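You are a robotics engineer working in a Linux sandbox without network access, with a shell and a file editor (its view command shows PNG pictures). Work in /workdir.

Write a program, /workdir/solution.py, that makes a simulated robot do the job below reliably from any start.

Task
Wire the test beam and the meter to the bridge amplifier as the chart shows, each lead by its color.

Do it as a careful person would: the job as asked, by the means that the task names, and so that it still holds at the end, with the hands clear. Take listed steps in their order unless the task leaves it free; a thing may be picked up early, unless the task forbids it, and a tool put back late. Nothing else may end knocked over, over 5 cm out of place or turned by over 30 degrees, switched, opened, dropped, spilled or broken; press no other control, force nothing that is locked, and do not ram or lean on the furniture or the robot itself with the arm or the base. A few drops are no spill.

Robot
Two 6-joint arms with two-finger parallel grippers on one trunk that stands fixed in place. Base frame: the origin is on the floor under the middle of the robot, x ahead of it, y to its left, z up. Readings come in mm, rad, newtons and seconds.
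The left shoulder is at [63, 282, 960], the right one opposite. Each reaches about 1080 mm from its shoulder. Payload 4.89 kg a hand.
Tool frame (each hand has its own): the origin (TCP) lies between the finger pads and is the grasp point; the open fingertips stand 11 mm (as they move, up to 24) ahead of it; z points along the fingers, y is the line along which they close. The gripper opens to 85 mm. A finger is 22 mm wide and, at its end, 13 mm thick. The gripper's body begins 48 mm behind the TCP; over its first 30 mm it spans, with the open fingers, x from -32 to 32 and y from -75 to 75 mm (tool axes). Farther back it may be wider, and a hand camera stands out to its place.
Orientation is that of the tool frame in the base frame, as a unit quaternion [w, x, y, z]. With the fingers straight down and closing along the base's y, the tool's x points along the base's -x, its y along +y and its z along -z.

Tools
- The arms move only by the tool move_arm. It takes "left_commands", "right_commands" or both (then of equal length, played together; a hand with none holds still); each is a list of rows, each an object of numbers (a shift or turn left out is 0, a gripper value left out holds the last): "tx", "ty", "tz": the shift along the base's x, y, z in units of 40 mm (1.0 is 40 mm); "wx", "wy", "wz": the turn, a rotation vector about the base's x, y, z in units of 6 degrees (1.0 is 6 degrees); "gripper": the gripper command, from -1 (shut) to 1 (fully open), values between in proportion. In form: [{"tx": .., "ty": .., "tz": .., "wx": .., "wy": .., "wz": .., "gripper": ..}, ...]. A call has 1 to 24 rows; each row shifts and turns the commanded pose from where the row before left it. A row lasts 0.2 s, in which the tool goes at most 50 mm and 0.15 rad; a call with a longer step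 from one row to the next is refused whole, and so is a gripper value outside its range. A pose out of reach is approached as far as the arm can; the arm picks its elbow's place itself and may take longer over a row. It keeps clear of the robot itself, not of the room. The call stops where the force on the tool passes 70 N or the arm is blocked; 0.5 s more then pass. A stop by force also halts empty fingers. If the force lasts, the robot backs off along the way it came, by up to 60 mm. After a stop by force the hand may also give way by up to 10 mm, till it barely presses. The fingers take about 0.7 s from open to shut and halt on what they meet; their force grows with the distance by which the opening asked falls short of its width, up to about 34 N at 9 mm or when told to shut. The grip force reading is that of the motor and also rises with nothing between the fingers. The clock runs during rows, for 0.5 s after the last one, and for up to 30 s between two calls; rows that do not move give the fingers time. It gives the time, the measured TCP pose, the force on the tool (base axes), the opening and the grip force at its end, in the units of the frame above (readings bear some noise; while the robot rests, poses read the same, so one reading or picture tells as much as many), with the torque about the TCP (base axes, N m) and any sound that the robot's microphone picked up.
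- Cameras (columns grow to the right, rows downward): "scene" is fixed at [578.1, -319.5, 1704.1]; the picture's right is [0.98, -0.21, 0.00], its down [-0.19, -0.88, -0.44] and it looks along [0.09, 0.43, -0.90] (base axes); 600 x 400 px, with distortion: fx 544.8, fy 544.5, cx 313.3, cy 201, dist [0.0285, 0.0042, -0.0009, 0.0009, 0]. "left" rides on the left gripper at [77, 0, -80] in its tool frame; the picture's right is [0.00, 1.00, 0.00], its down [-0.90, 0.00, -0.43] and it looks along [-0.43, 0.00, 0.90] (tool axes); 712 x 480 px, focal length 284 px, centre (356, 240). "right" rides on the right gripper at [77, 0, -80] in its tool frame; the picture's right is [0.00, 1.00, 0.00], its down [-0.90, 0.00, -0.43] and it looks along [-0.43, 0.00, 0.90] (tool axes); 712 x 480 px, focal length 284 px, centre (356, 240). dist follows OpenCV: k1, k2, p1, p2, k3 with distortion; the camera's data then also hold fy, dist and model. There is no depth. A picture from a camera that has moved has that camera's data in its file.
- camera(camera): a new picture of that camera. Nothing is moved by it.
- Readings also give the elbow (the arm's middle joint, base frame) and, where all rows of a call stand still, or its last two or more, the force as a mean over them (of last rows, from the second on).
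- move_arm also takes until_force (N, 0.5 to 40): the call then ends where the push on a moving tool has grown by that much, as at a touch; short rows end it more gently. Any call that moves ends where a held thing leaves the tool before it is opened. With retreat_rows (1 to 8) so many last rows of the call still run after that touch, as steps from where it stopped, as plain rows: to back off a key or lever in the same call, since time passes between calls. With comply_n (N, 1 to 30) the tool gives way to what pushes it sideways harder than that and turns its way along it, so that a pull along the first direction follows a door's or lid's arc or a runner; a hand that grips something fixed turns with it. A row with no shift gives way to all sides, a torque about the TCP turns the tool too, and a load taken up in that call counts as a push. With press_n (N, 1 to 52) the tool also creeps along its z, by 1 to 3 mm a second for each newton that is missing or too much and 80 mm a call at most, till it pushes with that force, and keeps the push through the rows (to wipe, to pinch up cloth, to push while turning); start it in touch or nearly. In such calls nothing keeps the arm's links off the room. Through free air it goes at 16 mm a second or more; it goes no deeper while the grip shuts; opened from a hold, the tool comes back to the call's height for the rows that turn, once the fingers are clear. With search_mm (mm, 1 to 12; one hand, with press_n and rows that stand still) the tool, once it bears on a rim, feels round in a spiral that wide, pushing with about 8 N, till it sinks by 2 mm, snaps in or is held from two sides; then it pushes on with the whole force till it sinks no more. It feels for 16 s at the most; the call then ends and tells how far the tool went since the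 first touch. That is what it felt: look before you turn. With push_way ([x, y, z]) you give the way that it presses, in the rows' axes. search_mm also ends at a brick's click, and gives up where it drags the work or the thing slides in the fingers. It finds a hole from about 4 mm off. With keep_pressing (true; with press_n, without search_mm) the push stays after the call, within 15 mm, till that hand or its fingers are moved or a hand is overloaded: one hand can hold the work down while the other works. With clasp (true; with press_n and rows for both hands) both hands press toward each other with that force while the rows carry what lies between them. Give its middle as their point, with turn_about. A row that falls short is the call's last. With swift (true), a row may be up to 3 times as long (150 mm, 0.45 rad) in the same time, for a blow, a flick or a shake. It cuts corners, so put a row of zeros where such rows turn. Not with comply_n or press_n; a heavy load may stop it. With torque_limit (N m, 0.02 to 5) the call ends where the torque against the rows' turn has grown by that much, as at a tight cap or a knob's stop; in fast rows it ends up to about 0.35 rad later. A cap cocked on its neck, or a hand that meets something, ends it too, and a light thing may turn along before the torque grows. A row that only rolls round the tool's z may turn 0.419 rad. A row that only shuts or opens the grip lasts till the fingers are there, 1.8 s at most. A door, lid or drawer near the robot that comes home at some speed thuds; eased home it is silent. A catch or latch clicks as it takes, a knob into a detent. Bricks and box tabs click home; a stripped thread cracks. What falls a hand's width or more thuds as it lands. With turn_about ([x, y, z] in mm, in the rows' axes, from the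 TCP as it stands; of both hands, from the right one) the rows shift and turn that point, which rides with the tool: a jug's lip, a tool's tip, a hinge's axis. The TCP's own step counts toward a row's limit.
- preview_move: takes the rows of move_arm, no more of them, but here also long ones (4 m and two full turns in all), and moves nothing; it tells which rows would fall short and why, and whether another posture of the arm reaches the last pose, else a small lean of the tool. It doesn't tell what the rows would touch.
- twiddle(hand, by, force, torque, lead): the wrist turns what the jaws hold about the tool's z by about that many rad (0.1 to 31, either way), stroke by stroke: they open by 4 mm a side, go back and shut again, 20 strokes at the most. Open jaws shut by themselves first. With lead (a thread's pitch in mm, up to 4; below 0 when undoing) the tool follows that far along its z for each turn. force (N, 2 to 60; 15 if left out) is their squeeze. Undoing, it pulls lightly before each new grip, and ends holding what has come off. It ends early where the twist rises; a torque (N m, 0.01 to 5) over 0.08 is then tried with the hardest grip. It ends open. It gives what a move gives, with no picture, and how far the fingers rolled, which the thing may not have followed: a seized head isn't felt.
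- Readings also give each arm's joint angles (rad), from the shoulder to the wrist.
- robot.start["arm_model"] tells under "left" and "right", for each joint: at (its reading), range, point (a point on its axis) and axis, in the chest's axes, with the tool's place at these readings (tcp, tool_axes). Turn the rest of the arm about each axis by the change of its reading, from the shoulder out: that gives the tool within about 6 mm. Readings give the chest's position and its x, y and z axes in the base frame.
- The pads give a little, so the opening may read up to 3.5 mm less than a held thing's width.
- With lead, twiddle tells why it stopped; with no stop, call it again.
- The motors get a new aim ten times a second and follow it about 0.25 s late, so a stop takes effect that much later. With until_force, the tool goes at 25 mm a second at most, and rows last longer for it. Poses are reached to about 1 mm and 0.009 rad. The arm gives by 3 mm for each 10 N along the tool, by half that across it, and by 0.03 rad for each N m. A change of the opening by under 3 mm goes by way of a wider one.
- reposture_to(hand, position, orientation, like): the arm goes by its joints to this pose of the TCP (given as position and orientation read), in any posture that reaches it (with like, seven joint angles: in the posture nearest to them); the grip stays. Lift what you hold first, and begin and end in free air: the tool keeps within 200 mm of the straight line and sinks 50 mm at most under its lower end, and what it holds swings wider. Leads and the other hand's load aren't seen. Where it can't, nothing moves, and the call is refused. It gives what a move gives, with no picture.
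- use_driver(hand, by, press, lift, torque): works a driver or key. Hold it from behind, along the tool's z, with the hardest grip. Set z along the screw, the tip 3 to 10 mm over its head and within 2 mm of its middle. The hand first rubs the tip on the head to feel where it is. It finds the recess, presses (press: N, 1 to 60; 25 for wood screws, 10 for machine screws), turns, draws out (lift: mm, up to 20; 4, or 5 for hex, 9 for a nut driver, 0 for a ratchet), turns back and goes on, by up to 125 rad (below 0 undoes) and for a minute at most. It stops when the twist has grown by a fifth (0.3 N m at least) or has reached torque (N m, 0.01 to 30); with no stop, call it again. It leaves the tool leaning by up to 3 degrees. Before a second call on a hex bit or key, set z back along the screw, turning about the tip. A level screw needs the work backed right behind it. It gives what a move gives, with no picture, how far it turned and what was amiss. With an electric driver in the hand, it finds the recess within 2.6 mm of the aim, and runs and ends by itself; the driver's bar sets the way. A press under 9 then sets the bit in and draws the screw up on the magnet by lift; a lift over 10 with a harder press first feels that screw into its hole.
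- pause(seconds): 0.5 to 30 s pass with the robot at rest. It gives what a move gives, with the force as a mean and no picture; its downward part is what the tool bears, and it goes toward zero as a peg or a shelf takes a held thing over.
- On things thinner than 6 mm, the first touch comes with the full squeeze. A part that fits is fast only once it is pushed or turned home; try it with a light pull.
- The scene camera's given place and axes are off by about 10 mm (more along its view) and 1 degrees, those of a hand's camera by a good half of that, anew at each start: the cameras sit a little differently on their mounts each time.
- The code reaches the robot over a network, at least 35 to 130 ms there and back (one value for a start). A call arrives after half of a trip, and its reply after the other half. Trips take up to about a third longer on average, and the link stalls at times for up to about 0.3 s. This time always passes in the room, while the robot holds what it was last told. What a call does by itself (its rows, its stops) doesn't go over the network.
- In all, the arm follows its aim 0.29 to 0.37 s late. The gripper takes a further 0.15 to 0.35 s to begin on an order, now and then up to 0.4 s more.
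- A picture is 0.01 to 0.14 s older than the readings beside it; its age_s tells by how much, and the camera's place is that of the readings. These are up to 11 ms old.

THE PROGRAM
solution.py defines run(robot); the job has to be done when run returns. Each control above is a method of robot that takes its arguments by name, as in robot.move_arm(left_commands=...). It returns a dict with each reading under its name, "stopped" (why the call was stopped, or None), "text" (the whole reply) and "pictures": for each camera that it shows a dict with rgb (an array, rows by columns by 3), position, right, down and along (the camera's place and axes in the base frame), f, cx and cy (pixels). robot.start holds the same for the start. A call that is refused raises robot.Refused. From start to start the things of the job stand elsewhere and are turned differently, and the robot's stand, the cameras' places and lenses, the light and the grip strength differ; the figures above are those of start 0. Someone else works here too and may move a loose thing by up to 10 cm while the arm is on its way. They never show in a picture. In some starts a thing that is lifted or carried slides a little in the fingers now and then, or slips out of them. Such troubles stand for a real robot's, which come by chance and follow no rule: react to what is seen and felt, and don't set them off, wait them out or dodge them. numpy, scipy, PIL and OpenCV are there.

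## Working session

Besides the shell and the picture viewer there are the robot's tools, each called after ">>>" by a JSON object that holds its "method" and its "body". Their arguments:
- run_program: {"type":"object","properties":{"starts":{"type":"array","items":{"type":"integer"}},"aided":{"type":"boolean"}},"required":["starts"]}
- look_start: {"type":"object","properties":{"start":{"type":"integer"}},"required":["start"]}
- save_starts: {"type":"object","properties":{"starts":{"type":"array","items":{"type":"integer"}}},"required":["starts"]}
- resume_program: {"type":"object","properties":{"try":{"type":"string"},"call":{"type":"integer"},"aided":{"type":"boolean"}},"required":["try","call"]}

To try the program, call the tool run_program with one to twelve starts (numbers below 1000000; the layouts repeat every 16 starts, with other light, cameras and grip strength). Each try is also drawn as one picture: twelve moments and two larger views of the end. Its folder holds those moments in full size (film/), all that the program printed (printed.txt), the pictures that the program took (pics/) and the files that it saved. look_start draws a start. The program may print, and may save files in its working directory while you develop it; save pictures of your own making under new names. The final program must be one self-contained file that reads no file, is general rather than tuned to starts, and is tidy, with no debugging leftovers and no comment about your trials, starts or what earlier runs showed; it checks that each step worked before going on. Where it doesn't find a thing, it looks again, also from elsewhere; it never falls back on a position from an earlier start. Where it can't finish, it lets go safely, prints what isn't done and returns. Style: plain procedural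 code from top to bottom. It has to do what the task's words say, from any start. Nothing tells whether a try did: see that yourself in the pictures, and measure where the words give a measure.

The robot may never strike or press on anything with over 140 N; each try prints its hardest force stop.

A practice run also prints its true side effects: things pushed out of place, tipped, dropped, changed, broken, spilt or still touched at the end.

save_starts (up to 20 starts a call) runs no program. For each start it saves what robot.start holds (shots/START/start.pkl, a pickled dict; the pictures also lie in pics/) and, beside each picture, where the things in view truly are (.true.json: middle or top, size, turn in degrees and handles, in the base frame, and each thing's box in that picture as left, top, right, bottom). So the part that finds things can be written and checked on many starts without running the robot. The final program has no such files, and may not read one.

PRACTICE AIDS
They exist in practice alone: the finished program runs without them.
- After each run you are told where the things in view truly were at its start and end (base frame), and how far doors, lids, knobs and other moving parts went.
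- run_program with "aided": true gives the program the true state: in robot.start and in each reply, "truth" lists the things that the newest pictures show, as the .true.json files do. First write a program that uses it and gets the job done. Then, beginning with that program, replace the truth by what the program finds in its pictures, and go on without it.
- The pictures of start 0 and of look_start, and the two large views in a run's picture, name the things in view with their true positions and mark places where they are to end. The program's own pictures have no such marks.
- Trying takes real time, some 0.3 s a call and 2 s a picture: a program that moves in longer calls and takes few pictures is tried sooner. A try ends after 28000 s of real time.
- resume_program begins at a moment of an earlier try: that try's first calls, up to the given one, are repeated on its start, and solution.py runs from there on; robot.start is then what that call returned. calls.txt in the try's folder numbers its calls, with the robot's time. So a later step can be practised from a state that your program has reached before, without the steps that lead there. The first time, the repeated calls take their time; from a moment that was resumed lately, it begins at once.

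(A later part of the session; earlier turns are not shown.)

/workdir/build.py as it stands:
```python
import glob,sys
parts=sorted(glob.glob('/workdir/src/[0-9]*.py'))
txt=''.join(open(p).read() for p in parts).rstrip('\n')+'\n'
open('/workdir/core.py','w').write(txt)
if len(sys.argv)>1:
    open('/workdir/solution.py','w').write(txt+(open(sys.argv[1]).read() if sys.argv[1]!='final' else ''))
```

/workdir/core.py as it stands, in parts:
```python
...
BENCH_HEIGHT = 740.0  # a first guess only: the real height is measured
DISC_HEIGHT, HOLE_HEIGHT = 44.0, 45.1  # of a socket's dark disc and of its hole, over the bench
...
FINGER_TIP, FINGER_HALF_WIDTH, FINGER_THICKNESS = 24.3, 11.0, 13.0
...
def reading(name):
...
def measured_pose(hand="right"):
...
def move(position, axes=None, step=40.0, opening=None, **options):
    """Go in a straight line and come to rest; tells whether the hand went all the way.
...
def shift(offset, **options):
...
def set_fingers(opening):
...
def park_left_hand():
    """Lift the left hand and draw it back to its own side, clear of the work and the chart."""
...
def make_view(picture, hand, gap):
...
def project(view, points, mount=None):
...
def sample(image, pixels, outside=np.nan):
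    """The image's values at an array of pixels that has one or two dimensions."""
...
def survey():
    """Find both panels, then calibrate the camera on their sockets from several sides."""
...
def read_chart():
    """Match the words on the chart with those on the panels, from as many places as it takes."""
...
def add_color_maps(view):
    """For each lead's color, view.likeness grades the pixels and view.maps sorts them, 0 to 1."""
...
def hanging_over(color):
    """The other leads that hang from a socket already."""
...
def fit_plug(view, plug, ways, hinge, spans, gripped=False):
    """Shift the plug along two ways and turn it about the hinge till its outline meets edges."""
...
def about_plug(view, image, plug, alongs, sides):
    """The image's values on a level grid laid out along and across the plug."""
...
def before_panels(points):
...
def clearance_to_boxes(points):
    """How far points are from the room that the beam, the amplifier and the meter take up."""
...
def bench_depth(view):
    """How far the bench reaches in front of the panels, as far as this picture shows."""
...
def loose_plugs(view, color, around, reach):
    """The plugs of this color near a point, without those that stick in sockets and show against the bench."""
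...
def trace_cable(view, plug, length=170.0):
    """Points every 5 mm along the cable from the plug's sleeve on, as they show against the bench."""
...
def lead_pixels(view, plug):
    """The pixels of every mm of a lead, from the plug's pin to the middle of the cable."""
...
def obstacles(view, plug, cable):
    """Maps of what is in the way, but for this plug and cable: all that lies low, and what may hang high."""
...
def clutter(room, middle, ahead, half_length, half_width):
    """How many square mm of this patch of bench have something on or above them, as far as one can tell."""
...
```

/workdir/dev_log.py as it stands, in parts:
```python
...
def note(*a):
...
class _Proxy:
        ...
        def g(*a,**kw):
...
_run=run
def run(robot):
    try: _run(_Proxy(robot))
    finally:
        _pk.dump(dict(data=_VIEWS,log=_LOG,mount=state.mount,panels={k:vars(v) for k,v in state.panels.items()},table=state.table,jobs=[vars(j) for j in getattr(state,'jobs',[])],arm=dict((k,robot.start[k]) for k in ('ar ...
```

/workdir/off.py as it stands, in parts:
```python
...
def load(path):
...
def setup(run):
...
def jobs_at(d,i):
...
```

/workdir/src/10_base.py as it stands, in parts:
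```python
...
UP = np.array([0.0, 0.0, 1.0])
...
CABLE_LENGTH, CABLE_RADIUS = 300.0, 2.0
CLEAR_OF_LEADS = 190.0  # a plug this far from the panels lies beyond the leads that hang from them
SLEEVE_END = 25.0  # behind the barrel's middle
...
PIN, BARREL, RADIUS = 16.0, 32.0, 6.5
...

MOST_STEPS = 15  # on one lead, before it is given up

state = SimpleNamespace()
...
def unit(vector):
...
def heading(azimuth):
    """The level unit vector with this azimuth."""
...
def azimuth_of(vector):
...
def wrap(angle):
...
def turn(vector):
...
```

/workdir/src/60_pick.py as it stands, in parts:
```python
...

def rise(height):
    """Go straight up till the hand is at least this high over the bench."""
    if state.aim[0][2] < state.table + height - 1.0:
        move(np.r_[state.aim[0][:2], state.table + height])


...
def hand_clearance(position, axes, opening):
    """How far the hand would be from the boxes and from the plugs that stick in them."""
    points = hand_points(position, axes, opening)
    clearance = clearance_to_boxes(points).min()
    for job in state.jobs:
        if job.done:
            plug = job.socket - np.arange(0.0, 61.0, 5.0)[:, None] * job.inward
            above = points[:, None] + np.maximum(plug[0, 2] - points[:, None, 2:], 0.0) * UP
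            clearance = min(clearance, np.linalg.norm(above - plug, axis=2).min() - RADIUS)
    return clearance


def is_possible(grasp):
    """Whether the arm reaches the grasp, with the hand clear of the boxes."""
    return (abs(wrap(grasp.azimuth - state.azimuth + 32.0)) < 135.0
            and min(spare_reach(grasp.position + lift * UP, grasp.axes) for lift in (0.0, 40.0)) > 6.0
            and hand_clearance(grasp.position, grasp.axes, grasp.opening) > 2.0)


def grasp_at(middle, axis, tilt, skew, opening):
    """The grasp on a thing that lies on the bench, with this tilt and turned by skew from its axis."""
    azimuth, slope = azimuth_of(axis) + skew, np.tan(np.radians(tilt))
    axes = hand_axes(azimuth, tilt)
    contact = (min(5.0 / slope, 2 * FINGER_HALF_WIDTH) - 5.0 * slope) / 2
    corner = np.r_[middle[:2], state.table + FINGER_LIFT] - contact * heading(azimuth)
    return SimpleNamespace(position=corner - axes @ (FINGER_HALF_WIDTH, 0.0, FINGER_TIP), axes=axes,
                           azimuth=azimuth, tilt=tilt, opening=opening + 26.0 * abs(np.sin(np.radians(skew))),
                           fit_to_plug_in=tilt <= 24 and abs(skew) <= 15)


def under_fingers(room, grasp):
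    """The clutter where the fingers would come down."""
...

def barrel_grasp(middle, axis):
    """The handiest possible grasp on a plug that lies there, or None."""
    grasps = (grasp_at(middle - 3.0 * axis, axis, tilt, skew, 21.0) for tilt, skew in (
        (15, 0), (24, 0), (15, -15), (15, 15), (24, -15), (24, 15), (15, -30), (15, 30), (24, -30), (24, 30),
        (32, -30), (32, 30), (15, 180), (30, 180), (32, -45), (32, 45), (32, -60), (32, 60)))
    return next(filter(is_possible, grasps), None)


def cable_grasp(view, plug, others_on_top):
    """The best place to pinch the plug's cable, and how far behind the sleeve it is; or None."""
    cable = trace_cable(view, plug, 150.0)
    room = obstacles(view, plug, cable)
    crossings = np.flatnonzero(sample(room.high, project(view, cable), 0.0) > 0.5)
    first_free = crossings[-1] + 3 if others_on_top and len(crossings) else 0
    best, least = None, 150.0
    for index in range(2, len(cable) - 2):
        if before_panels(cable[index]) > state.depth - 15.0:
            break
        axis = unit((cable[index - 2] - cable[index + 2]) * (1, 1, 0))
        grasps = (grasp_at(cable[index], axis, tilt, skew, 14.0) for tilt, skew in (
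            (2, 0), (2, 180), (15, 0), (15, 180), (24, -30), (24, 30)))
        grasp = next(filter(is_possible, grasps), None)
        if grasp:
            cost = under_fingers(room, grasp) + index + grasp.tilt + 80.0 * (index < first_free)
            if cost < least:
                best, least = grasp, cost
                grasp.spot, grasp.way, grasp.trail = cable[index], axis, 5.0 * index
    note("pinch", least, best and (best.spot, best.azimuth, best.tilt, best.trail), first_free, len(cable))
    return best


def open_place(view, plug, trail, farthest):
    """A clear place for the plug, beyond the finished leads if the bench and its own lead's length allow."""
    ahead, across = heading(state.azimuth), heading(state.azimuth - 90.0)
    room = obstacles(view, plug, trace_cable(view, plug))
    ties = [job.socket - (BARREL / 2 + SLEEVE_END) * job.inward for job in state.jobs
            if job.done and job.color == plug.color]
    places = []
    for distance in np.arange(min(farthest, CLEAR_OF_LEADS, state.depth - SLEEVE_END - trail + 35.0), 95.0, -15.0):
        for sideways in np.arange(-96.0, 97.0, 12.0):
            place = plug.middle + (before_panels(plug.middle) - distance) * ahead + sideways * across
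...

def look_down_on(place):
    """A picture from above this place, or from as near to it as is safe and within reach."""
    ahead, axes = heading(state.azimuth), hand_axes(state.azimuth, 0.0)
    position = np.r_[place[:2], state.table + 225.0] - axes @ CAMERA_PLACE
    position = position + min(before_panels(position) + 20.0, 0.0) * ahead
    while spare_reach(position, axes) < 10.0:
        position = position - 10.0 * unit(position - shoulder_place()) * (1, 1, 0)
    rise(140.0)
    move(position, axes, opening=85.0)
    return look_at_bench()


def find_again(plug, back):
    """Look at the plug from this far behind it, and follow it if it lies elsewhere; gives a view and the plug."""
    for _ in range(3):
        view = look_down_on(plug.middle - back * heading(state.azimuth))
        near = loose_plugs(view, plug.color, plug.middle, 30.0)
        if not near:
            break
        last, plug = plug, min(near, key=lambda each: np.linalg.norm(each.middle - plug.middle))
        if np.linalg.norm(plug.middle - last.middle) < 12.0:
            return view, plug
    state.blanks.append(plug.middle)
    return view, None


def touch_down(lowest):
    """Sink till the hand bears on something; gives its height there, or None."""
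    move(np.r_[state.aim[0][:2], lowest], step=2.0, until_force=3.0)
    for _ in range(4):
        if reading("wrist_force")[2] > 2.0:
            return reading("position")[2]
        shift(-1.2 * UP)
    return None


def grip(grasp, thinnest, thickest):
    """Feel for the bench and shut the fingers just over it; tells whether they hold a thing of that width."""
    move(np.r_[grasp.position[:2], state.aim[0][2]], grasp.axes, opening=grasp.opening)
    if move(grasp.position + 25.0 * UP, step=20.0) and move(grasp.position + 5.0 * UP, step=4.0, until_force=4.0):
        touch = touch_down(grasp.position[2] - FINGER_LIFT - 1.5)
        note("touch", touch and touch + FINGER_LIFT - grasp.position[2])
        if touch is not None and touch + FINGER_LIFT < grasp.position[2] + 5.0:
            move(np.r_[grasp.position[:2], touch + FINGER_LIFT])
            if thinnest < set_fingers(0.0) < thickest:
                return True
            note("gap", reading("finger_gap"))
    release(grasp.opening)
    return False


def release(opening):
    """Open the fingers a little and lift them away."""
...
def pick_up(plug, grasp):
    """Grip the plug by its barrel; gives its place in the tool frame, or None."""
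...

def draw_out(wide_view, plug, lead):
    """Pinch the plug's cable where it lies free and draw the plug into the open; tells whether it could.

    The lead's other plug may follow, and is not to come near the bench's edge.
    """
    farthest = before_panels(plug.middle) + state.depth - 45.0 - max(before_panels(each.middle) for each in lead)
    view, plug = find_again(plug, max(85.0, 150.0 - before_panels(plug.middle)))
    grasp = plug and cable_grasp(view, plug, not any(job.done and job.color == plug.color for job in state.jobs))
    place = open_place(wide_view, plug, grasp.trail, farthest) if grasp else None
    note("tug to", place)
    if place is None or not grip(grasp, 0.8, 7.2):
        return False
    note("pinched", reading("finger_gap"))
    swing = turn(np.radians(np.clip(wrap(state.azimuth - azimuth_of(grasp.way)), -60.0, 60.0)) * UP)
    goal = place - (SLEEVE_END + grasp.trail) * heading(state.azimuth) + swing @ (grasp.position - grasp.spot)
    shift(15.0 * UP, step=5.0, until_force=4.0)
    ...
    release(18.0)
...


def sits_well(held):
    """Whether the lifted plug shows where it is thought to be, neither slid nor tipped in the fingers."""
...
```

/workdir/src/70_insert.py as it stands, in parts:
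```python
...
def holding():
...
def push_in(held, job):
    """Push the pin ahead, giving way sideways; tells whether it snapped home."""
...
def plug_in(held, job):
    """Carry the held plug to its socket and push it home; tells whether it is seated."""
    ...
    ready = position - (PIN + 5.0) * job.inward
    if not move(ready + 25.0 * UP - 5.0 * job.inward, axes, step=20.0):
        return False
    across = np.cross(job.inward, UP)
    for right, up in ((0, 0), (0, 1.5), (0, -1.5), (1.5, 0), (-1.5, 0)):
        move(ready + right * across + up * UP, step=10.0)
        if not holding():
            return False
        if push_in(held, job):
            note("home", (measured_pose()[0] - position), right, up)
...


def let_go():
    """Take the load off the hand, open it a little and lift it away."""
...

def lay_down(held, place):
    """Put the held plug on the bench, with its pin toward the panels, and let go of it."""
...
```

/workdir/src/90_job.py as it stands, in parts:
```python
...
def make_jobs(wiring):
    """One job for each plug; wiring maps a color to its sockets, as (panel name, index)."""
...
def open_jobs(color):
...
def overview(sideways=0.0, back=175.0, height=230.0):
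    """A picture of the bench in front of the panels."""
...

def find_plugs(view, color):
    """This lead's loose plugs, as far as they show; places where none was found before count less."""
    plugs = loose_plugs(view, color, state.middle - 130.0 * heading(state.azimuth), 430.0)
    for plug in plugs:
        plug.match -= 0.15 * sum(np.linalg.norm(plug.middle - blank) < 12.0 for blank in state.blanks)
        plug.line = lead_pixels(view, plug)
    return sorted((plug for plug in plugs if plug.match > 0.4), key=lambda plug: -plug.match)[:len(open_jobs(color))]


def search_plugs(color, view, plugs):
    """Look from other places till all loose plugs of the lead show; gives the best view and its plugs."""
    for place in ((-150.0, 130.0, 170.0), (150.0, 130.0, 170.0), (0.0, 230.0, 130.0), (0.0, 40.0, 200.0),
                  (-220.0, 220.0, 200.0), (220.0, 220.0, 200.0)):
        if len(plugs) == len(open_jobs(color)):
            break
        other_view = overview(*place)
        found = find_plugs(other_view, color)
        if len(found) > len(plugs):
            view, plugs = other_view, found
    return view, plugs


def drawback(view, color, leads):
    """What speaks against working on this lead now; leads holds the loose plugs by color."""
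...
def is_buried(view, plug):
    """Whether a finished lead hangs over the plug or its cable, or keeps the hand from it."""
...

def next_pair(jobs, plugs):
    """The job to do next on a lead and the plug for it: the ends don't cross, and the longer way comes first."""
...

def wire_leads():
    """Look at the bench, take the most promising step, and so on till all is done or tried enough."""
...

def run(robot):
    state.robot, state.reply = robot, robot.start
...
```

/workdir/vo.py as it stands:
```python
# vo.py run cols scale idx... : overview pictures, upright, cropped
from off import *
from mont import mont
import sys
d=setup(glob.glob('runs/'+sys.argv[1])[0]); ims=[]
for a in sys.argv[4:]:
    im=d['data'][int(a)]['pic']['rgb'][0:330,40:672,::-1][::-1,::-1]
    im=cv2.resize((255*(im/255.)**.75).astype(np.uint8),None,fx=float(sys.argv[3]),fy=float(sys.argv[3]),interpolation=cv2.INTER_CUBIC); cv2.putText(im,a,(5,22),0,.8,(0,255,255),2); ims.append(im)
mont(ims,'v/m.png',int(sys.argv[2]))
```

View /workdir/v/m.png

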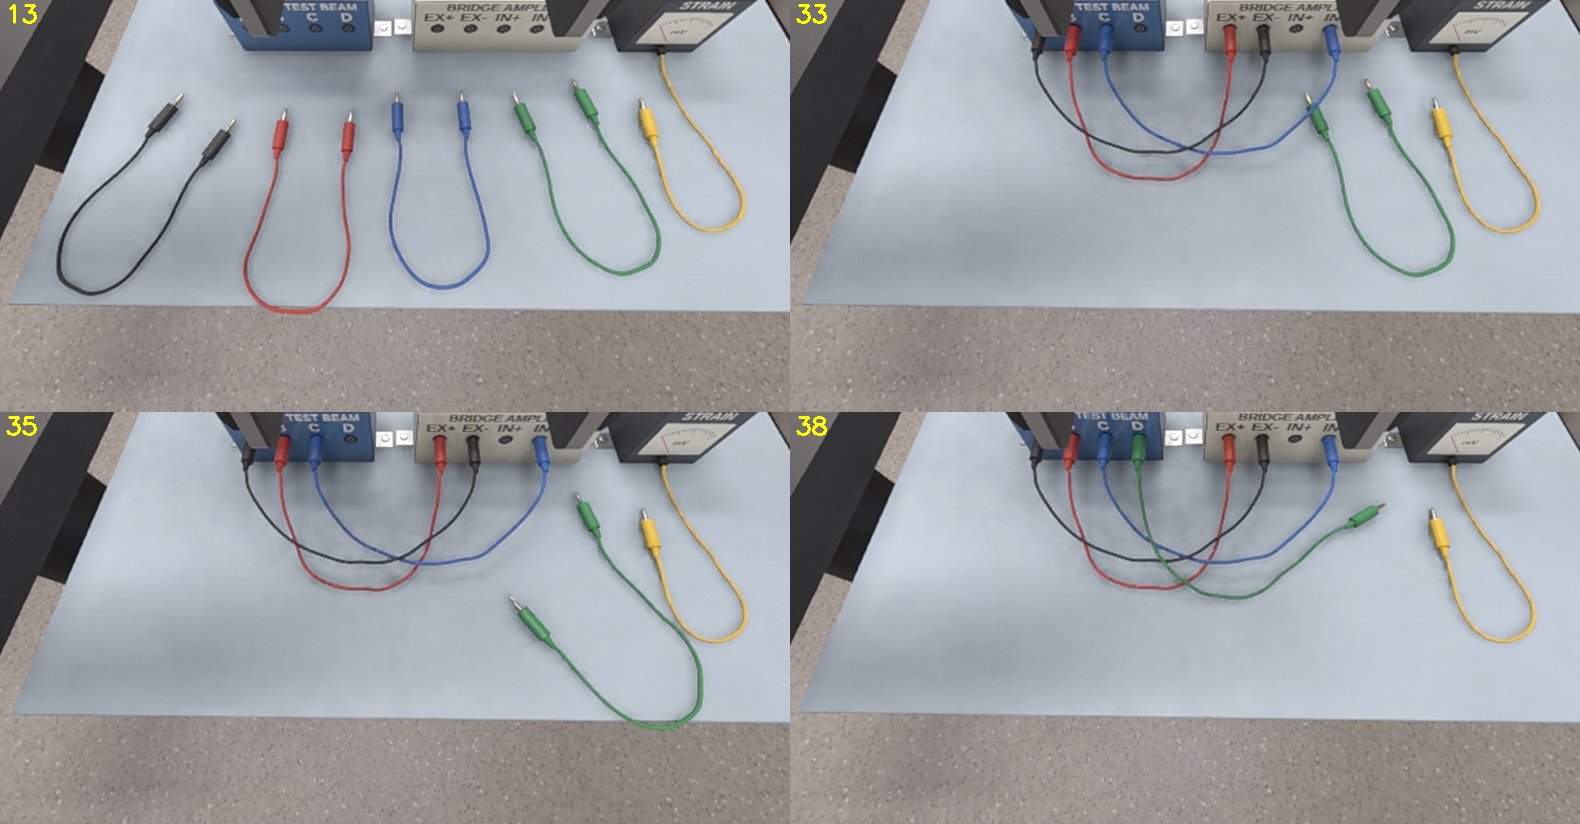

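```bash
cd /workdir && cp -r src src_012b && python3 - <<'EOF'
import re
p='src/60_pick.py'; s=open(p).read()

s=s.replace('''def rise(height):
    """Go straight up till the hand is at least this high over the bench."""
    if state.aim[0][2] < state.table + height - 1.0:
        move(np.r_[state.aim[0][:2], state.table + height])
''','''def rise(height, **options):
    """Go straight up till the hand is at least this high over the bench; tells whether it got there."""
    goal = np.r_[state.aim[0][:2], state.table + height]
    return state.aim[0][2] > goal[2] - 1.0 or move(goal, **options)
''')

s=s.replace('''    clearance = clearance_to_boxes(points).min()
    for job in state.jobs:
        if job.done:
            plug = job.socket - np.arange(0.0, 61.0, 5.0)[:, None] * job.inward
            above = points[:, None] + np.maximum(plug[0, 2] - points[:, None, 2:], 0.0) * UP
            clearance = min(clearance, np.linalg.norm(above - plug, axis=2).min() - RADIUS)
    return clearance
''','''    clearance = clearance_to_boxes(points).min()
    lengths = np.arange(0.0, 56.0, 5.0)
    radii = np.where(lengths < BARREL, RADIUS, 3.5)
    for job in state.jobs:
        if job.done:
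            plug = job.socket - lengths[:, None] * job.inward
            on_the_way = points[:, None] + np.maximum(plug[0, 2] - points[:, None, 2:], 0.0) * UP
            clearance = min(clearance, (np.linalg.norm(on_the_way - plug, axis=2) - radii).min())
    return clearance


def wrist_room(azimuth):
    """How far the hand may still turn about the vertical from this azimuth, clockwise and the other way."""
    return np.array([-135.0, 135.0]) - wrap(azimuth - state.azimuth + 32.0)


def swing_to_panels(grasp, way, most):
    """The turn about the vertical that points this way at the panels, as far as the wrist allows."""
    angle = np.clip(wrap(state.azimuth - azimuth_of(way)), *wrist_room(grasp.azimuth).clip(-most, most))
    return turn(np.radians(angle) * UP)
''')
s=s.replace('''    return (abs(wrap(grasp.azimuth - state.azimuth + 32.0)) < 135.0
''','''    return (wrist_room(grasp.azimuth).prod() < 0.0
''')
s=s.replace('''fit_to_plug_in=tilt <= 24 and abs(skew) <= 15)''','''fit_to_plug_in=15 <= tilt <= 24 and abs(skew) <= 15)''')

a=s.index('def barrel_grasp('); b=s.index('def look_down_on(')
s=s[:a]+'''def barrel_grasp(middle, axis):
    """The handiest possible grasp on a plug that lies there, or None."""
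    choices = [(abs(skew) + 1.2 * abs(tilt - 18) + 0.2 * facing, tilt, facing + skew) for facing in (0, 180)
               for tilt in (15, 24, 5, 32) for skew in (0, -15, 15, -30, 30, -45, 45)]
    grasps = (grasp_at(middle - 3.0 * axis, axis, tilt, skew, 21.0) for _, tilt, skew in sorted(choices))
    return next(filter(is_possible, grasps), None)


def cable_grasps(view, plug):
    """The grasps that pinch the plug's cable, each with its trail (the length to the sleeve) and its cost."""
    cable = trace_cable(view, plug, 150.0)
    room = obstacles(view, plug, cable)
    crossings = np.flatnonzero(sample(room.high, project(view, cable), 0.0) > 0.5)
    on_top = plug.color in hanging_over(None)
    first_free = 0 if on_top or len(crossings) == 0 else crossings[-1] + 3
    found = []
    for index in range(2, len(cable) - 2):
        if before_panels(cable[index]) > state.depth - 15.0:
            break
        way = unit((cable[index - 2] - cable[index + 2]) * (1, 1, 0))
        grasps = (grasp_at(cable[index], way, tilt, skew, 14.0) for tilt, skew in (
            (2, 0), (2, 180), (15, 0), (15, 180), (24, -30), (24, 30), (24, -150), (24, 150)))
        grasp = next(filter(is_possible, grasps), None)
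        if grasp:
            grasp.spot, grasp.way, grasp.trail = cable[index], way, 5.0 * index
            grasp.cost = under_fingers(room, grasp) + index + grasp.tilt + 80.0 * (index < first_free)
            found.append(grasp)
    return [grasp for grasp in found if grasp.cost < 150.0]


def open_places(view, plug):
    """Places where the plug could be picked up well, each with a cost: best beyond the finished leads."""
    ahead, across = heading(state.azimuth), heading(state.azimuth - 90.0)
    room = obstacles(view, plug, trace_cable(view, plug))
    places = []
    for distance in np.arange(CLEAR_OF_LEADS, 95.0, -15.0):
        for sideways in np.arange(-96.0, 97.0, 16.0):
            place = plug.middle + (before_panels(plug.middle) - distance) * ahead + sideways * across
            if np.linalg.norm(place - plug.middle) > 25.0 and is_possible(grasp_at(place, ahead, 15, 0, 21.0)):
                cost = clutter(room, place, ahead, 30.0, 28.0) + 1.5 * abs(sideways) - 2.0 * distance
                places.append((cost, place))
    return sorted(places, key=lambda each: each[0])


def lead_allows(plug, partners, place, trail):
    """Whether the plug can be brought to this place by its cable, held this far behind the sleeve.

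    The lead must stay slack to a socket that it sticks in, and a loose partner, which follows the
    more the nearer to it the cable is held, must stay clear of the bench's edge.
    """
    held_at = place - (SLEEVE_END + trail) * heading(state.azimuth)
    followed = np.clip(trail / 90.0, 0.3, 1.0) * (before_panels(place) - before_panels(plug.middle))
    ties = [job.socket - (BARREL / 2 + SLEEVE_END) * job.inward for job in state.jobs
            if job.done and job.color == plug.color]
    return (before_panels(held_at) < state.depth + 35.0
            and all(before_panels(partner.middle) + followed < state.depth - 45.0 for partner in partners)
            and all(np.linalg.norm(held_at - tie) < CABLE_LENGTH - trail - 35.0 for tie in ties))


'''+s[b:]

a=s.index('def find_again('); b=s.index('def touch_down(')
s=s[:a]+'''def find_again(plug, back):
    """Look at the plug from this far behind it, and follow it if it lies elsewhere; gives a view and the plug."""
    for _ in range(3):
        view = look_down_on(plug.middle - back * heading(state.azimuth))
        near = loose_plugs(view, plug.color, plug.middle, 30.0)
        if not near:
            break
        last, plug = plug, min(near, key=lambda each: np.linalg.norm(each.middle - plug.middle))
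        if np.linalg.norm(plug.middle - last.middle) < 12.0:
            return view, plug
    return view, None


'''+s[b:]

s=s.replace('''    if move(grasp.position + 25.0 * UP, step=20.0) and move(grasp.position + 5.0 * UP, step=4.0, until_force=4.0):
''','''    move(grasp.position + 60.0 * UP)
    if move(grasp.position + 5.0 * UP, step=4.0, until_force=4.0):
''')

a=s.index('def draw_out('); b=s.index('def sits_well(')
s=s[:a]+'''def draw_out(wide_view, plug, partners):
    """Pinch the plug's cable where it lies free and draw the plug into the open; tells whether there was a way."""
    view, seen = find_again(plug, max(85.0, 150.0 - before_panels(plug.middle)))
    plug = seen or plug
    places = open_places(wide_view, plug)
    plans = [(grasp.cost + cost / 2, grasp, place) for grasp in cable_grasps(view, plug) for cost, place in places
             if lead_allows(plug, partners, place, grasp.trail)]
    note("tug plans", len(plans), seen is not None)
    if not plans:
        return False
    _, grasp, place = min(plans, key=lambda plan: plan[0])
    note("tug", grasp.cost, grasp.spot, grasp.azimuth, grasp.tilt, grasp.trail, "to", place)
    if grip(grasp, 0.2, 7.2):
        swing = swing_to_panels(grasp, grasp.way, 60.0)
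        goal = place - (SLEEVE_END + grasp.trail) * heading(state.azimuth) + swing @ (grasp.position - grasp.spot)
        shift(15.0 * UP, **GENTLY)
        done = move(np.r_[goal[:2], state.aim[0][2]], swing @ grasp.axes, **GENTLY)
        note("tugged", done, goal[:2] - state.aim[0][:2], reading("finger_gap"), state.reply["stopped"])
        shift(-9.0 * UP, step=4.0, until_force=3.0)
        release(18.0)
    return True


'''+s[b:]
open(p,'w').write(s)

p='src/10_base.py'; s=open(p).read()
s=s.replace('''MOST_STEPS = 15''','''CARRY_HEIGHT = 90.0  # of the hand over the bench
GENTLY = {"step": 5.0, "until_force": 4.0}  # for moves in which a cable may draw taut
MOST_STEPS = 15''')
open(p,'w').write(s)

p='src/70_insert.py'; s=open(p).read()
s=s.replace("if not move(ready + 25.0 * UP - 5.0 * job.inward, axes, step=20.0):\n        return False","if not move(ready + 25.0 * UP - 5.0 * job.inward, axes, **GENTLY):\n        note(\"snag\", reading(\"wrist_force\"), state.reply[\"stopped\"])\n        return False")
s=s.replace('''        move(ready + right * across + up * UP, step=10.0)
        if not holding():
            return False
''','''        if not (move(ready + right * across + up * UP, **GENTLY) and holding()):
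            note("snag low", reading("wrist_force"), state.reply["stopped"])
            return False
''')
a=s.index('def lay_down(')
s=s[:a]+'''def set_down(height):
    """Lower what the hand holds till it lies on the bench, with the hand about this high, and let go of it."""
    if holding():
        move(np.r_[state.aim[0][:2], height + 18.0], **GENTLY)
        move(np.r_[state.aim[0][:2], height - 3.0], step=2.0, until_force=3.0)
        shift(1.5 * UP)
    release(23.0)


def lay_down(held, grasp, place):
    """Lay the held plug at this place, turned toward the panels; with none or no way there, where it lay."""
    moved = False
    if place is not None and holding() and rise(CARRY_HEIGHT, **GENTLY):
        axes = swing_to_panels(grasp, grasp.axes @ held.axis, 180.0) @ grasp.axes
        moved = move(np.r_[(place - axes @ held.middle)[:2], state.aim[0][2]], axes, **GENTLY)
    if holding() and not moved:
        move(np.r_[grasp.position[:2], state.aim[0][2]], grasp.axes, step=10.0)
    note("lay down", place, moved, holding())
    set_down(grasp.position[2])
'''
open(p,'w').write(s)

p='src/90_job.py'; s=open(p).read()
a=s.index('def find_plugs('); b=s.index('def drawback(')
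s=s[:a]+'''def find_plugs(view, color):
    """This lead's loose plugs, as far as they show; places where none was found before count less."""
    plugs = loose_plugs(view, color, state.middle - 130.0 * heading(state.azimuth), 430.0)
    for plug in plugs:
        plug.match *= 0.8 ** sum(np.linalg.norm(plug.middle - blank) < 12.0 for blank in state.blanks)
        plug.line = lead_pixels(view, plug)
    return sorted(plugs, key=lambda plug: -plug.match)[:len(open_jobs(color))]


def search_plugs(color, view, plugs):
    """Look from other places till all loose plugs of the lead show plainly; gives the best view and its plugs."""
    for place in ((-150.0, 130.0, 170.0), (150.0, 130.0, 170.0), (0.0, 230.0, 130.0), (0.0, 40.0, 200.0),
                  (-220.0, 220.0, 200.0), (220.0, 220.0, 200.0)):
        if sum(plug.match > 0.55 for plug in plugs) == len(open_jobs(color)):
            break
        other_view = overview(*place)
        found = find_plugs(other_view, color)
        if sum(plug.match for plug in found) > sum(plug.match for plug in plugs):
            view, plugs = other_view, found
    return view, plugs


'''+s[b:]
a=s.index('def next_pair('); b=s.index('def wire_leads(')
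s=s[:a]+'''def merit_as_first(job, plug, partner):
    """How good it is to begin a lead with this job and plug, going by how that would leave the partner.

    The partner should lie far from the socket, and stay easy to grip when the cable has turned it.
    """
    away = (partner.middle - job.socket) * (1, 1, 0)
    middle = partner.middle - max(np.linalg.norm(away) - CABLE_LENGTH + 15.0, 10.0) * unit(away)
    turned = wrap(azimuth_of(partner.axis) - state.azimuth) + 0.55 * (job.socket - plug.middle) @ np.cross(job.inward, UP)
    grasp = barrel_grasp(middle, heading(state.azimuth + np.clip(turned, -68.0, 72.0)))
    return np.linalg.norm(away) + 150.0 * bool(grasp and grasp.fit_to_plug_in)


def next_pair(jobs, plugs):
    """The job to do next on a lead and the plug for it, so that the lead's ends don't cross."""
    if len(plugs) == 1:
        return min(jobs, key=lambda job: np.linalg.norm(job.socket - plugs[0].middle)), plugs[0]
    to_right = np.cross(plugs[0].axis + plugs[1].axis + 0.5 * heading(state.azimuth), UP)
    plugs = sorted(plugs, key=lambda plug: plug.middle @ to_right)
    jobs = sorted(jobs, key=lambda job: job.socket @ heading(state.azimuth - 90.0))
    return max(zip(jobs, plugs, plugs[::-1]), key=lambda choice: merit_as_first(*choice))[:2]


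def do_job(job, wide_view, guess, partners, most_clutter):
    """Try to bring a plug to the job's socket; tells whether it could be picked up."""
    view, plug = find_again(guess, 15.0)
    if plug is None:
        note("not found")
        state.blanks.append(guess.middle)
        return False
    grasp = barrel_grasp(plug.middle, plug.axis)
    room = obstacles(view, plug, trace_cable(view, plug, 50.0))
    mess = grasp and under_fingers(room, grasp) + clutter(room, plug.middle + 24.0 * plug.axis, plug.axis, 9.0, 7.0)
    note("grasp", plug.middle, azimuth_of(plug.axis), plug.match, grasp and (grasp.tilt, grasp.azimuth), "mess", mess)
    if grasp is None or mess > most_clutter:
        return False
    held = pick_up(plug, grasp)
    if held is None:
        state.blanks.append(plug.middle)
        return False
    job.done = (rise(CARRY_HEIGHT, **GENTLY) and holding() and grasp.fit_to_plug_in
                and (sits_well(held) or state.steps[job.color] > 6) and plug_in(held, job))
    note("outcome", job.color, job.panel, job.done)
    if job.done:
        let_go()
    else:
        places = (place for _, place in open_places(wide_view, plug) if lead_allows(plug, partners, place, 30.0))
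        lay_down(held, grasp, next(places, None))
    return True


def advance(color, view, plugs):
    """One step on a lead: draw a plug out from under the others, or bring one to its socket."""
    jobs = open_jobs(color)
    view, plugs = search_plugs(color, view, plugs)
    note("lead", color, [(plug.middle[:2], azimuth_of(plug.axis), plug.match) for plug in plugs])
    if not plugs:
        state.steps[color] += 3
        return
    partners = {id(plug): [other for other in plugs if other is not plug] for plug in plugs}
    if len(jobs) == 2 and state.steps[color] <= 3:
        for plug in plugs:
            if is_buried(view, plug) and draw_out(view, plug, partners[id(plug)]):
                return
    job, plug = next_pair(jobs, plugs)
    if not (do_job(job, view, plug, partners[id(plug)], 15.0 + 15.0 * state.steps[color])
            or draw_out(view, plug, partners[id(plug)])):
        do_job(job, view, plug, partners[id(plug)], np.inf)


'''+s[b:]
open(p,'w').write(s)
EOF
python3 build.py && cat > t17.py <<'EOF'
from off import *
import time
core.note=lambda *a:print('   ',*[np.round(x,1) if isinstance(x,(float,np.ndarray)) else x for x in a])
for run,i,c in (('012_start34',38,'green'),('012_start37',38,'green'),('012_start38',42,'green'),('012_start34',35,'green'),('012_start37',35,'green'),('012_start38',39,'green'),('012_start41',43,'green'),('012_start32',38,'blue'),('012_start32',42,'blue')):
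    d=setup('runs/'+run); jobs_at(d,i); e=d['data'][i]
    v=add_color_maps(make_view(e['pic'],e['hand'],e['gap'])); plugs=find_plugs(v,c)
    print(run,i)
    for p in plugs:
        t=time.time(); g=barrel_grasp(p.middle,p.axis); t=time.time()-t
        print('  ',p.middle.round(),round(azimuth_of(p.axis)),round(p.match,2),g and (g.tilt,round(g.azimuth),round(hand_clearance(g.position,g.axes,g.opening),1)),'%.2fs'%t,'buried',is_buried(v,p))
        t=time.time(); pl=open_places(v,p); gs=cable_grasps(v,p); others=[o for o in plugs if o is not p]
        plans=[(g.cost+cost/2,g,place) for g in gs for cost,place in pl if lead_allows(p,others,place,g.trail)]
        b=plans and min(plans,key=lambda x:x[0]); print('     plans',len(plans),b and (b[1].trail,b[1].cost,b[1].tilt,b[2].round(),round(before_panels(b[2]))),'%.2fs'%(time.time()-t))
    if len(plugs)==2: j,p=next_pair(open_jobs(c),plugs); print('   first',j.panel,p.middle.round())
EOF
python3 t17.py
```

```text
012_start34 38
   [734. -69. 747.] 31 0.91 (5, 1, np.float64(6.7)) 0.14s buried False
     plans 122 (10.0, np.float64(4.0), 2, array([ 654., -185.,  747.]), 190) 1.32s
012_start37 38
   [823.  30. 746.] 35 0.93 None 0.22s buried True
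     plans 140 (10.0, np.float64(49.0), 15, array([759., -86., 746.]), 190) 1.27s
012_start38 42
   [724. -76. 747.] 33 0.91 (32, 33, np.float64(3.5)) 0.03s buried False
     plans 147 (10.0, np.float64(4.0), 2, array([ 660., -185.,  747.]), 190) 0.86s
012_start34 35
   [749. -69. 747.] 101 0.9 (15, 101, np.float64(23.5)) 0.00s buried False
     plans 806 (10.0, np.float64(20.0), 2, array([ 749., -170.,  747.]), 175) 1.19s
   [ 671. -184.  747.] 126 0.86 (15, 126, np.float64(94.2)) 0.01s buried False
     plans 850 (10.0, np.float64(4.0), 2, array([ 639., -185.,  747.]), 190) 0.81s
   first amplifier [749. -69. 747.]
012_start37 35
   [836.  28. 746.] 103 0.92 (15, 103, np.float64(20.4)) 0.00s buried False
     plans 895 (40.0, np.float64(34.0), 2, array([836., -71., 746.]), 175) 1.05s
   [752. -74. 746.] 128 0.88 (15, 128, np.float64(80.9)) 0.01s buried False
     plans 1148 (10.0, np.float64(4.0), 2, array([720., -86., 746.]), 190) 0.93s
   first amplifier [836.  28. 746.]
012_start38 39
   [739. -77. 747.] 106 0.93 (15, 106, np.float64(28.6)) 0.00s buried False
     plans 1102 (10.0, np.float64(4.0), 2, array([ 739., -185.,  747.]), 190) 1.18s
   [ 670. -183.  747.] 120 0.9 (15, 120, np.float64(98.7)) 0.00s buried False
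     plans 765 (10.0, np.float64(4.0), 2, array([ 638., -185.,  747.]), 190) 0.80s
   first amplifier [739. -77. 747.]
012_start41 43
   [888. -13. 747.] 51 0.96 (15, 51, np.float64(33.7)) 0.01s buried False
     plans 1159 (15.0, np.float64(5.0), 2, array([840., -85., 747.]), 190) 0.90s
   [820.  31. 747.] 57 0.93 (15, 57, np.float64(9.0)) 0.01s buried True
     plans 1874 (50.0, np.float64(12.0), 2, array([772., -85., 747.]), 190) 1.32s
   first beam [820.  31. 747.]
012_start32 38
   [668.  -9. 746.] 92 0.94 (15, 92, np.float64(46.6)) 0.01s buried True
     plans 1323 (20.0, np.float64(6.0), 2, array([668., -84., 746.]), 190) 1.08s
   [737. -81. 746.] 92 0.92 (15, 92, np.float64(118.5)) 0.01s buried False
     plans 595 (15.0, np.float64(5.0), 2, array([769., -84., 746.]), 190) 0.76s
   first beam [668.  -9. 746.]
012_start32 42
   [668.  -9. 746.] 91 0.95 (15, 91, np.float64(47.4)) 0.01s buried True
     plans 1323 (20.0, np.float64(6.0), 2, array([668., -84., 746.]), 190) 0.90s
   [737. -82. 746.] 93 0.91 (15, 93, np.float64(118.6)) 0.00s buried False
     plans 595 (25.0, np.float64(7.0), 2, array([769., -84., 746.]), 190) 0.93s
   first beam [668.  -9. 746.]
```

```bash
cd /workdir && cat > t18.py <<'EOF'
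from off import *
core.note=lambda *a:None
def seat(view,job):
    guess=SimpleNamespace(color=job.color,middle=job.socket-BARREL/2*job.inward,axis=job.inward)
    plug=fit_plug(view,guess,(job.inward,np.cross(job.inward,UP)),UP,(9.,1.5,4.))
    share=about_plug(view,view.plug_maps[job.color],plug,np.linspace(-14,4,10),[-3.,0.,3.]).mean()
    return share,plug.edges,(guess.middle-plug.middle)@job.inward
for run in sorted(glob.glob('runs/01[12]_*')):
    d=setup(run); n=len(d['data']); out=[]
    if 'jobs' not in d: continue
    for k,name in ((n-3,'beam'),(n-2,'amplifier')):
        jobs_at(d,k); e=d['data'][k]; v=add_color_maps(make_view(e['pic'],e['hand'],e['gap']))
        for j in state.jobs:
            if j.panel==name: out.append('%s%s %.2f %.2f %+.1f'%(j.color[:3],'' if j.done else '!',*seat(v,j)))
    print(run[5:],' | '.join(out))
EOF
python3 t18.py; n=$(python3 -c "import pickle;print(len(pickle.load(open('runs/012_start41/data.pkl','rb'))['data']))"); python3 vo.py 012_start41 2 1.25 $((n-3)) $((n-2))
```

```text
011_start1 red 1.00 0.61 -1.5 | blu 1.00 0.56 -0.6 | gre 1.00 0.70 -1.7 | bla 1.00 0.81 -1.5 | red 1.00 0.76 +0.2 | blu 1.00 0.75 -0.0 | gre 1.00 0.71 -0.7 | bla 1.00 0.85 -0.4 | yel 1.00 0.75 -0.9
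011_start10 red 1.00 0.56 -0.1 | blu 1.00 0.65 -0.6 | gre 1.00 0.68 -1.0 | bla 1.00 0.79 -2.8 | red 1.00 0.80 -0.5 | blu 1.00 0.74 -0.5 | gre 1.00 0.74 -0.5 | bla 1.00 0.91 -0.7 | yel 1.00 0.75 -0.5
011_start11 red 1.00 0.56 -1.2 | blu 1.00 0.64 -0.2 | gre 1.00 0.66 -1.3 | bla 1.00 0.83 -1.0 | red 1.00 0.71 -0.5 | blu 1.00 0.79 +0.0 | gre 1.00 0.78 +0.5 | bla 1.00 0.91 -0.5 | yel 1.00 0.79 -0.2
011_start14 red 1.00 0.66 -0.5 | blu 1.00 0.71 -0.8 | gre 1.00 0.65 -1.7 | bla! 0.26 0.22 -2.3 | red 1.00 0.71 +0.4 | blu 1.00 0.84 +0.5 | gre 1.00 0.77 +0.3 | bla! 0.45 0.25 -0.5 | yel 1.00 0.80 -0.2
011_start3 red 1.00 0.64 -1.3 | blu 1.00 0.55 -0.4 | gre 1.00 0.72 -1.0 | bla 1.00 0.80 -1.0 | red 1.00 0.74 -0.0 | blu 1.00 0.75 -0.0 | gre 1.00 0.70 -0.2 | bla 1.00 0.77 +1.2 | yel 1.00 0.67 +0.2
011_start7 red 1.00 0.61 -1.3 | blu 1.00 0.58 -1.1 | gre 1.00 0.71 -1.7 | bla 1.00 0.80 -1.5 | red 1.00 0.68 -0.3 | blu 1.00 0.74 -0.7 | gre 1.00 0.66 -0.5 | bla 1.00 0.84 -1.0 | yel 1.00 0.73 -0.5
012_start32 red 1.00 0.61 -0.3 | bla 1.00 0.80 +0.3 | gre 1.00 0.69 -0.8 | blu! 0.06 0.11 -2.8 | red 1.00 0.72 +0.3 | bla 1.00 0.87 +0.2 | gre 1.00 0.79 +0.0 | blu 1.00 0.78 -0.2 | yel 1.00 0.74 -0.3
012_start34 red 1.00 0.59 -1.8 | bla 1.00 0.78 -2.0 | gre 1.00 0.70 -1.9 | blu 1.00 0.63 -1.2 | red 1.00 0.74 +0.0 | bla 1.00 0.81 -0.3 | gre! 0.00 0.01 +5.7 | blu 1.00 0.76 +0.0 | yel 1.00 0.79 -0.3
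012_start36 red 1.00 0.57 -2.7 | bla 1.00 0.76 -2.5 | gre 1.00 0.70 -1.0 | blu 1.00 0.56 -0.0 | red 1.00 0.57 +0.5 | bla 1.00 0.81 +0.2 | gre 1.00 0.57 -0.0 | blu 1.00 0.69 +0.0 | yel 1.00 0.73 -0.3
012_start37 red 1.00 0.57 -1.8 | bla 1.00 0.78 -1.3 | gre 1.00 0.66 -2.0 | blu 1.00 0.60 -1.0 | red 1.00 0.75 -0.5 | bla 1.00 0.90 -0.3 | gre! 0.00 0.01 -4.7 | blu 1.00 0.79 +0.2 | yel 1.00 0.79 -0.5
012_start38 red 1.00 0.58 -2.0 | bla 1.00 0.78 -2.2 | gre 1.00 0.65 -1.5 | blu 1.00 0.60 -1.2 | red 1.00 0.78 -0.3 | bla 1.00 0.80 +0.0 | gre! 0.00 0.01 -3.2 | blu 1.00 0.77 +0.3 | yel 1.00 0.80 -0.5
012_start40 red 1.00 0.67 -1.7 | bla 1.00 0.81 -1.3 | gre 1.00 0.68 -1.7 | blu 1.00 0.66 -0.8 | red 1.00 0.74 -0.8 | bla 1.00 0.89 -0.5 | gre 1.00 0.76 -0.3 | blu 1.00 0.78 -0.5 | yel 1.00 0.77 -0.5
012_start41 red 1.00 0.49 -1.8 | bla 0.96 0.84 -1.5 | gre 1.00 0.65 -1.5 | blu 1.00 0.58 -1.3 | red 1.00 0.71 +0.2 | bla 0.95 0.81 +0.0 | gre 1.00 0.71 +0.2 | blu 0.00 0.01 +1.5 | yel 1.00 0.81 -0.0
012_start44 red 1.00 0.60 -1.5 | bla 1.00 0.69 -1.2 | gre 1.00 0.69 -1.0 | blu 1.00 0.54 -0.6 | red 1.00 0.56 -0.5 | bla 1.00 0.80 -0.5 | gre 1.00 0.66 -0.7 | blu 1.00 0.72 -0.3 | yel 1.00 0.65 -0.0
012_start45 red 1.00 0.59 -1.3 | bla 1.00 0.78 -1.3 | gre 1.00 0.71 -1.7 | blu 1.00 0.48 -2.4 | red 1.00 0.61 +0.3 | bla 1.00 0.80 +0.0 | gre 1.00 0.53 -1.0 | blu 1.00 0.70 -1.2 | yel 1.00 0.67 +0.2
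012_start46 red 1.00 0.61 -2.2 | bla 1.00 0.87 -0.5 | gre 1.00 0.68 -1.7 | blu 1.00 0.64 -1.3 | red 1.00 0.73 +0.2 | bla 1.00 0.87 +0.2 | gre 1.00 0.77 +0.3 | blu 1.00 0.77 -0.3 | yel 1.00 0.77 -0.3
012_start47 red 1.00 0.53 -1.5 | bla 1.00 0.76 -1.2 | gre 1.00 0.68 -1.2 | blu 1.00 0.48 -0.7 | red 1.00 0.58 -1.3 | bla 1.00 0.75 -0.7 | gre 1.00 0.56 -1.0 | blu 1.00 0.69 -1.2 | yel 1.00 0.64 -0.2
```

View /workdir/v/m.png

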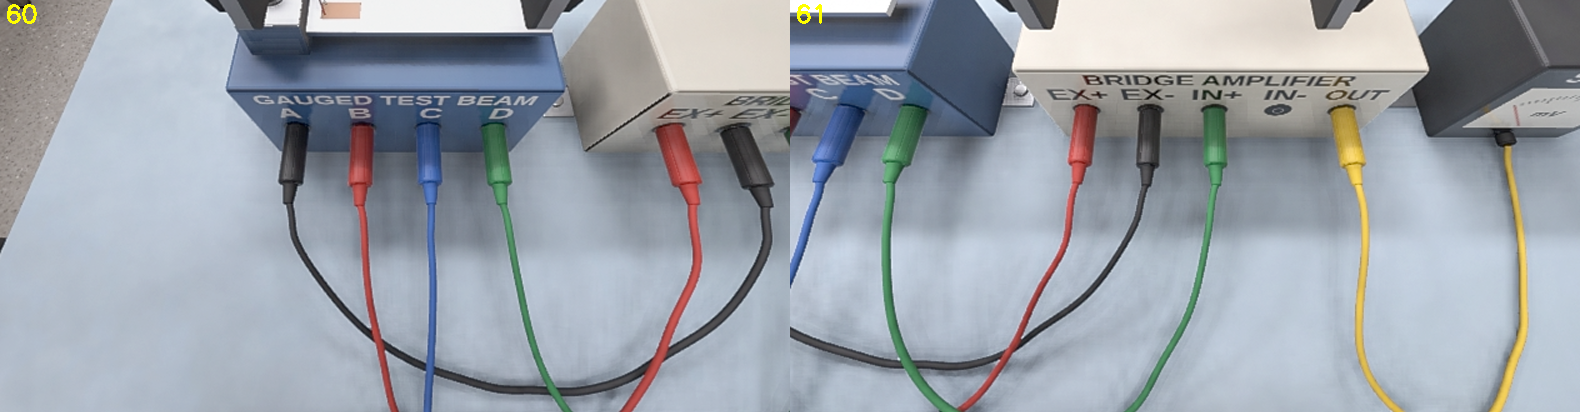

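```bash
cd /workdir && python3 - <<'EOF'
p='src/70_insert.py'; s=open(p).read()
s=s.replace('''def set_down(height):''','''def plug_in_socket(view, job):
    """The plug that sticks in the job's socket as this picture shows it, or None."""
    guess = SimpleNamespace(color=job.color, middle=job.socket - (BARREL / 2 + 3.0) * job.inward, axis=job.inward)
    plug = fit_plug(view, guess, (job.inward, np.cross(job.inward, UP)), UP, (9.0, 1.5, 4.0))
    share = about_plug(view, view.plug_maps[job.color], plug, np.linspace(-14.0, 4.0, 10), [-3.0, 0.0, 3.0]).mean()
    note("in socket", job.color, job.panel, share, plug.edges, (job.socket - plug.middle) @ job.inward - BARREL / 2)
    return plug if share * min(plug.edges, 0.5) > 0.25 else None


def push_home(job, plug):
    """Grip a plug that stands out of its socket and push it in."""
    grasp = grasp_at(plug.middle - 3.0 * job.inward, job.inward, 15, 0, 23.0)
    position = grasp.position + (HOLE_HEIGHT - RADIUS) * UP
    move(position + 60.0 * UP, grasp.axes, opening=grasp.opening)
    if move(position, **GENTLY):
        set_fingers(0.0)
        push_in(SimpleNamespace(middle=(plug.middle - position) @ grasp.axes, axis=job.inward @ grasp.axes), job)
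    let_go()


def set_down(height):''')
open(p,'w').write(s)
p='src/90_job.py'; s=open(p).read()
a=s.index('def run(robot):')
s=s[:a]+'''def check_sockets():
    """Look at each socket, note whether its plug is in and push home any that stands out; tells if all was well."""
    all_well = True
    for name, panel in state.panels.items():
        view = look_down_on(panel.middle - 70.0 * heading(state.azimuth))
        for job in state.jobs:
            if job.panel == name:
                plug = plug_in_socket(view, job)
                job.done = plug is not None and (job.socket - plug.middle) @ job.inward < BARREL / 2 + 3.5
                all_well = all_well and job.done
                if plug is not None and not job.done:
                    push_home(job, plug)
                    job.done = True
    return all_well


def wire_up():
    """The whole job; gives what isn't done."""
    park_left_hand()
    if not survey():
        return ["all leads, as the sockets were not found"]
    state.middle = np.mean([panel.middle for panel in state.panels.values()], axis=0)
    state.azimuth = np.mean([panel.azimuth for panel in state.panels.values()])
    wiring = read_chart()
    if not wiring:
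        return ["all leads, as the chart could not be read"]
    state.jobs, state.blanks, state.steps = make_jobs(wiring), [], dict.fromkeys(wiring, 0)
    state.depth = bench_depth(overview())
    note("wiring", wiring, "depth", state.depth)
    for _ in range(3):
        wire_leads()
        if check_sockets():
            break
    return [f"the {job.color} plug on the {job.panel}" for job in state.jobs if not job.done]


def run(robot):
    state.robot, state.reply, state.table = robot, robot.start, BENCH_HEIGHT
    state.aim, state.aim_count = measured_pose(), 4
    try:
        left_over = wire_up()
    except robot.Refused as refusal:
        left_over = [f"the rest of the wiring, as a move was refused: {refusal}"]
        state.aim, state.aim_count = measured_pose(), 1
        set_down(state.table + FINGER_TIP)
    rise(230.0)
    print("Not done: " + "; ".join(left_over) + "." if left_over else "All leads are wired as the chart shows.")
'''
open(p,'w').write(s)
p='dev_log.py'; s=open(p).read()
s=s.replace("    try: _run(_Proxy(robot))\n","    try:\n        _run(_Proxy(robot)); overview()\n")
open(p,'w').write(s)
EOF
python3 build.py dev_log.py && python3 -c "import solution"
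```

```text
(no output)
```

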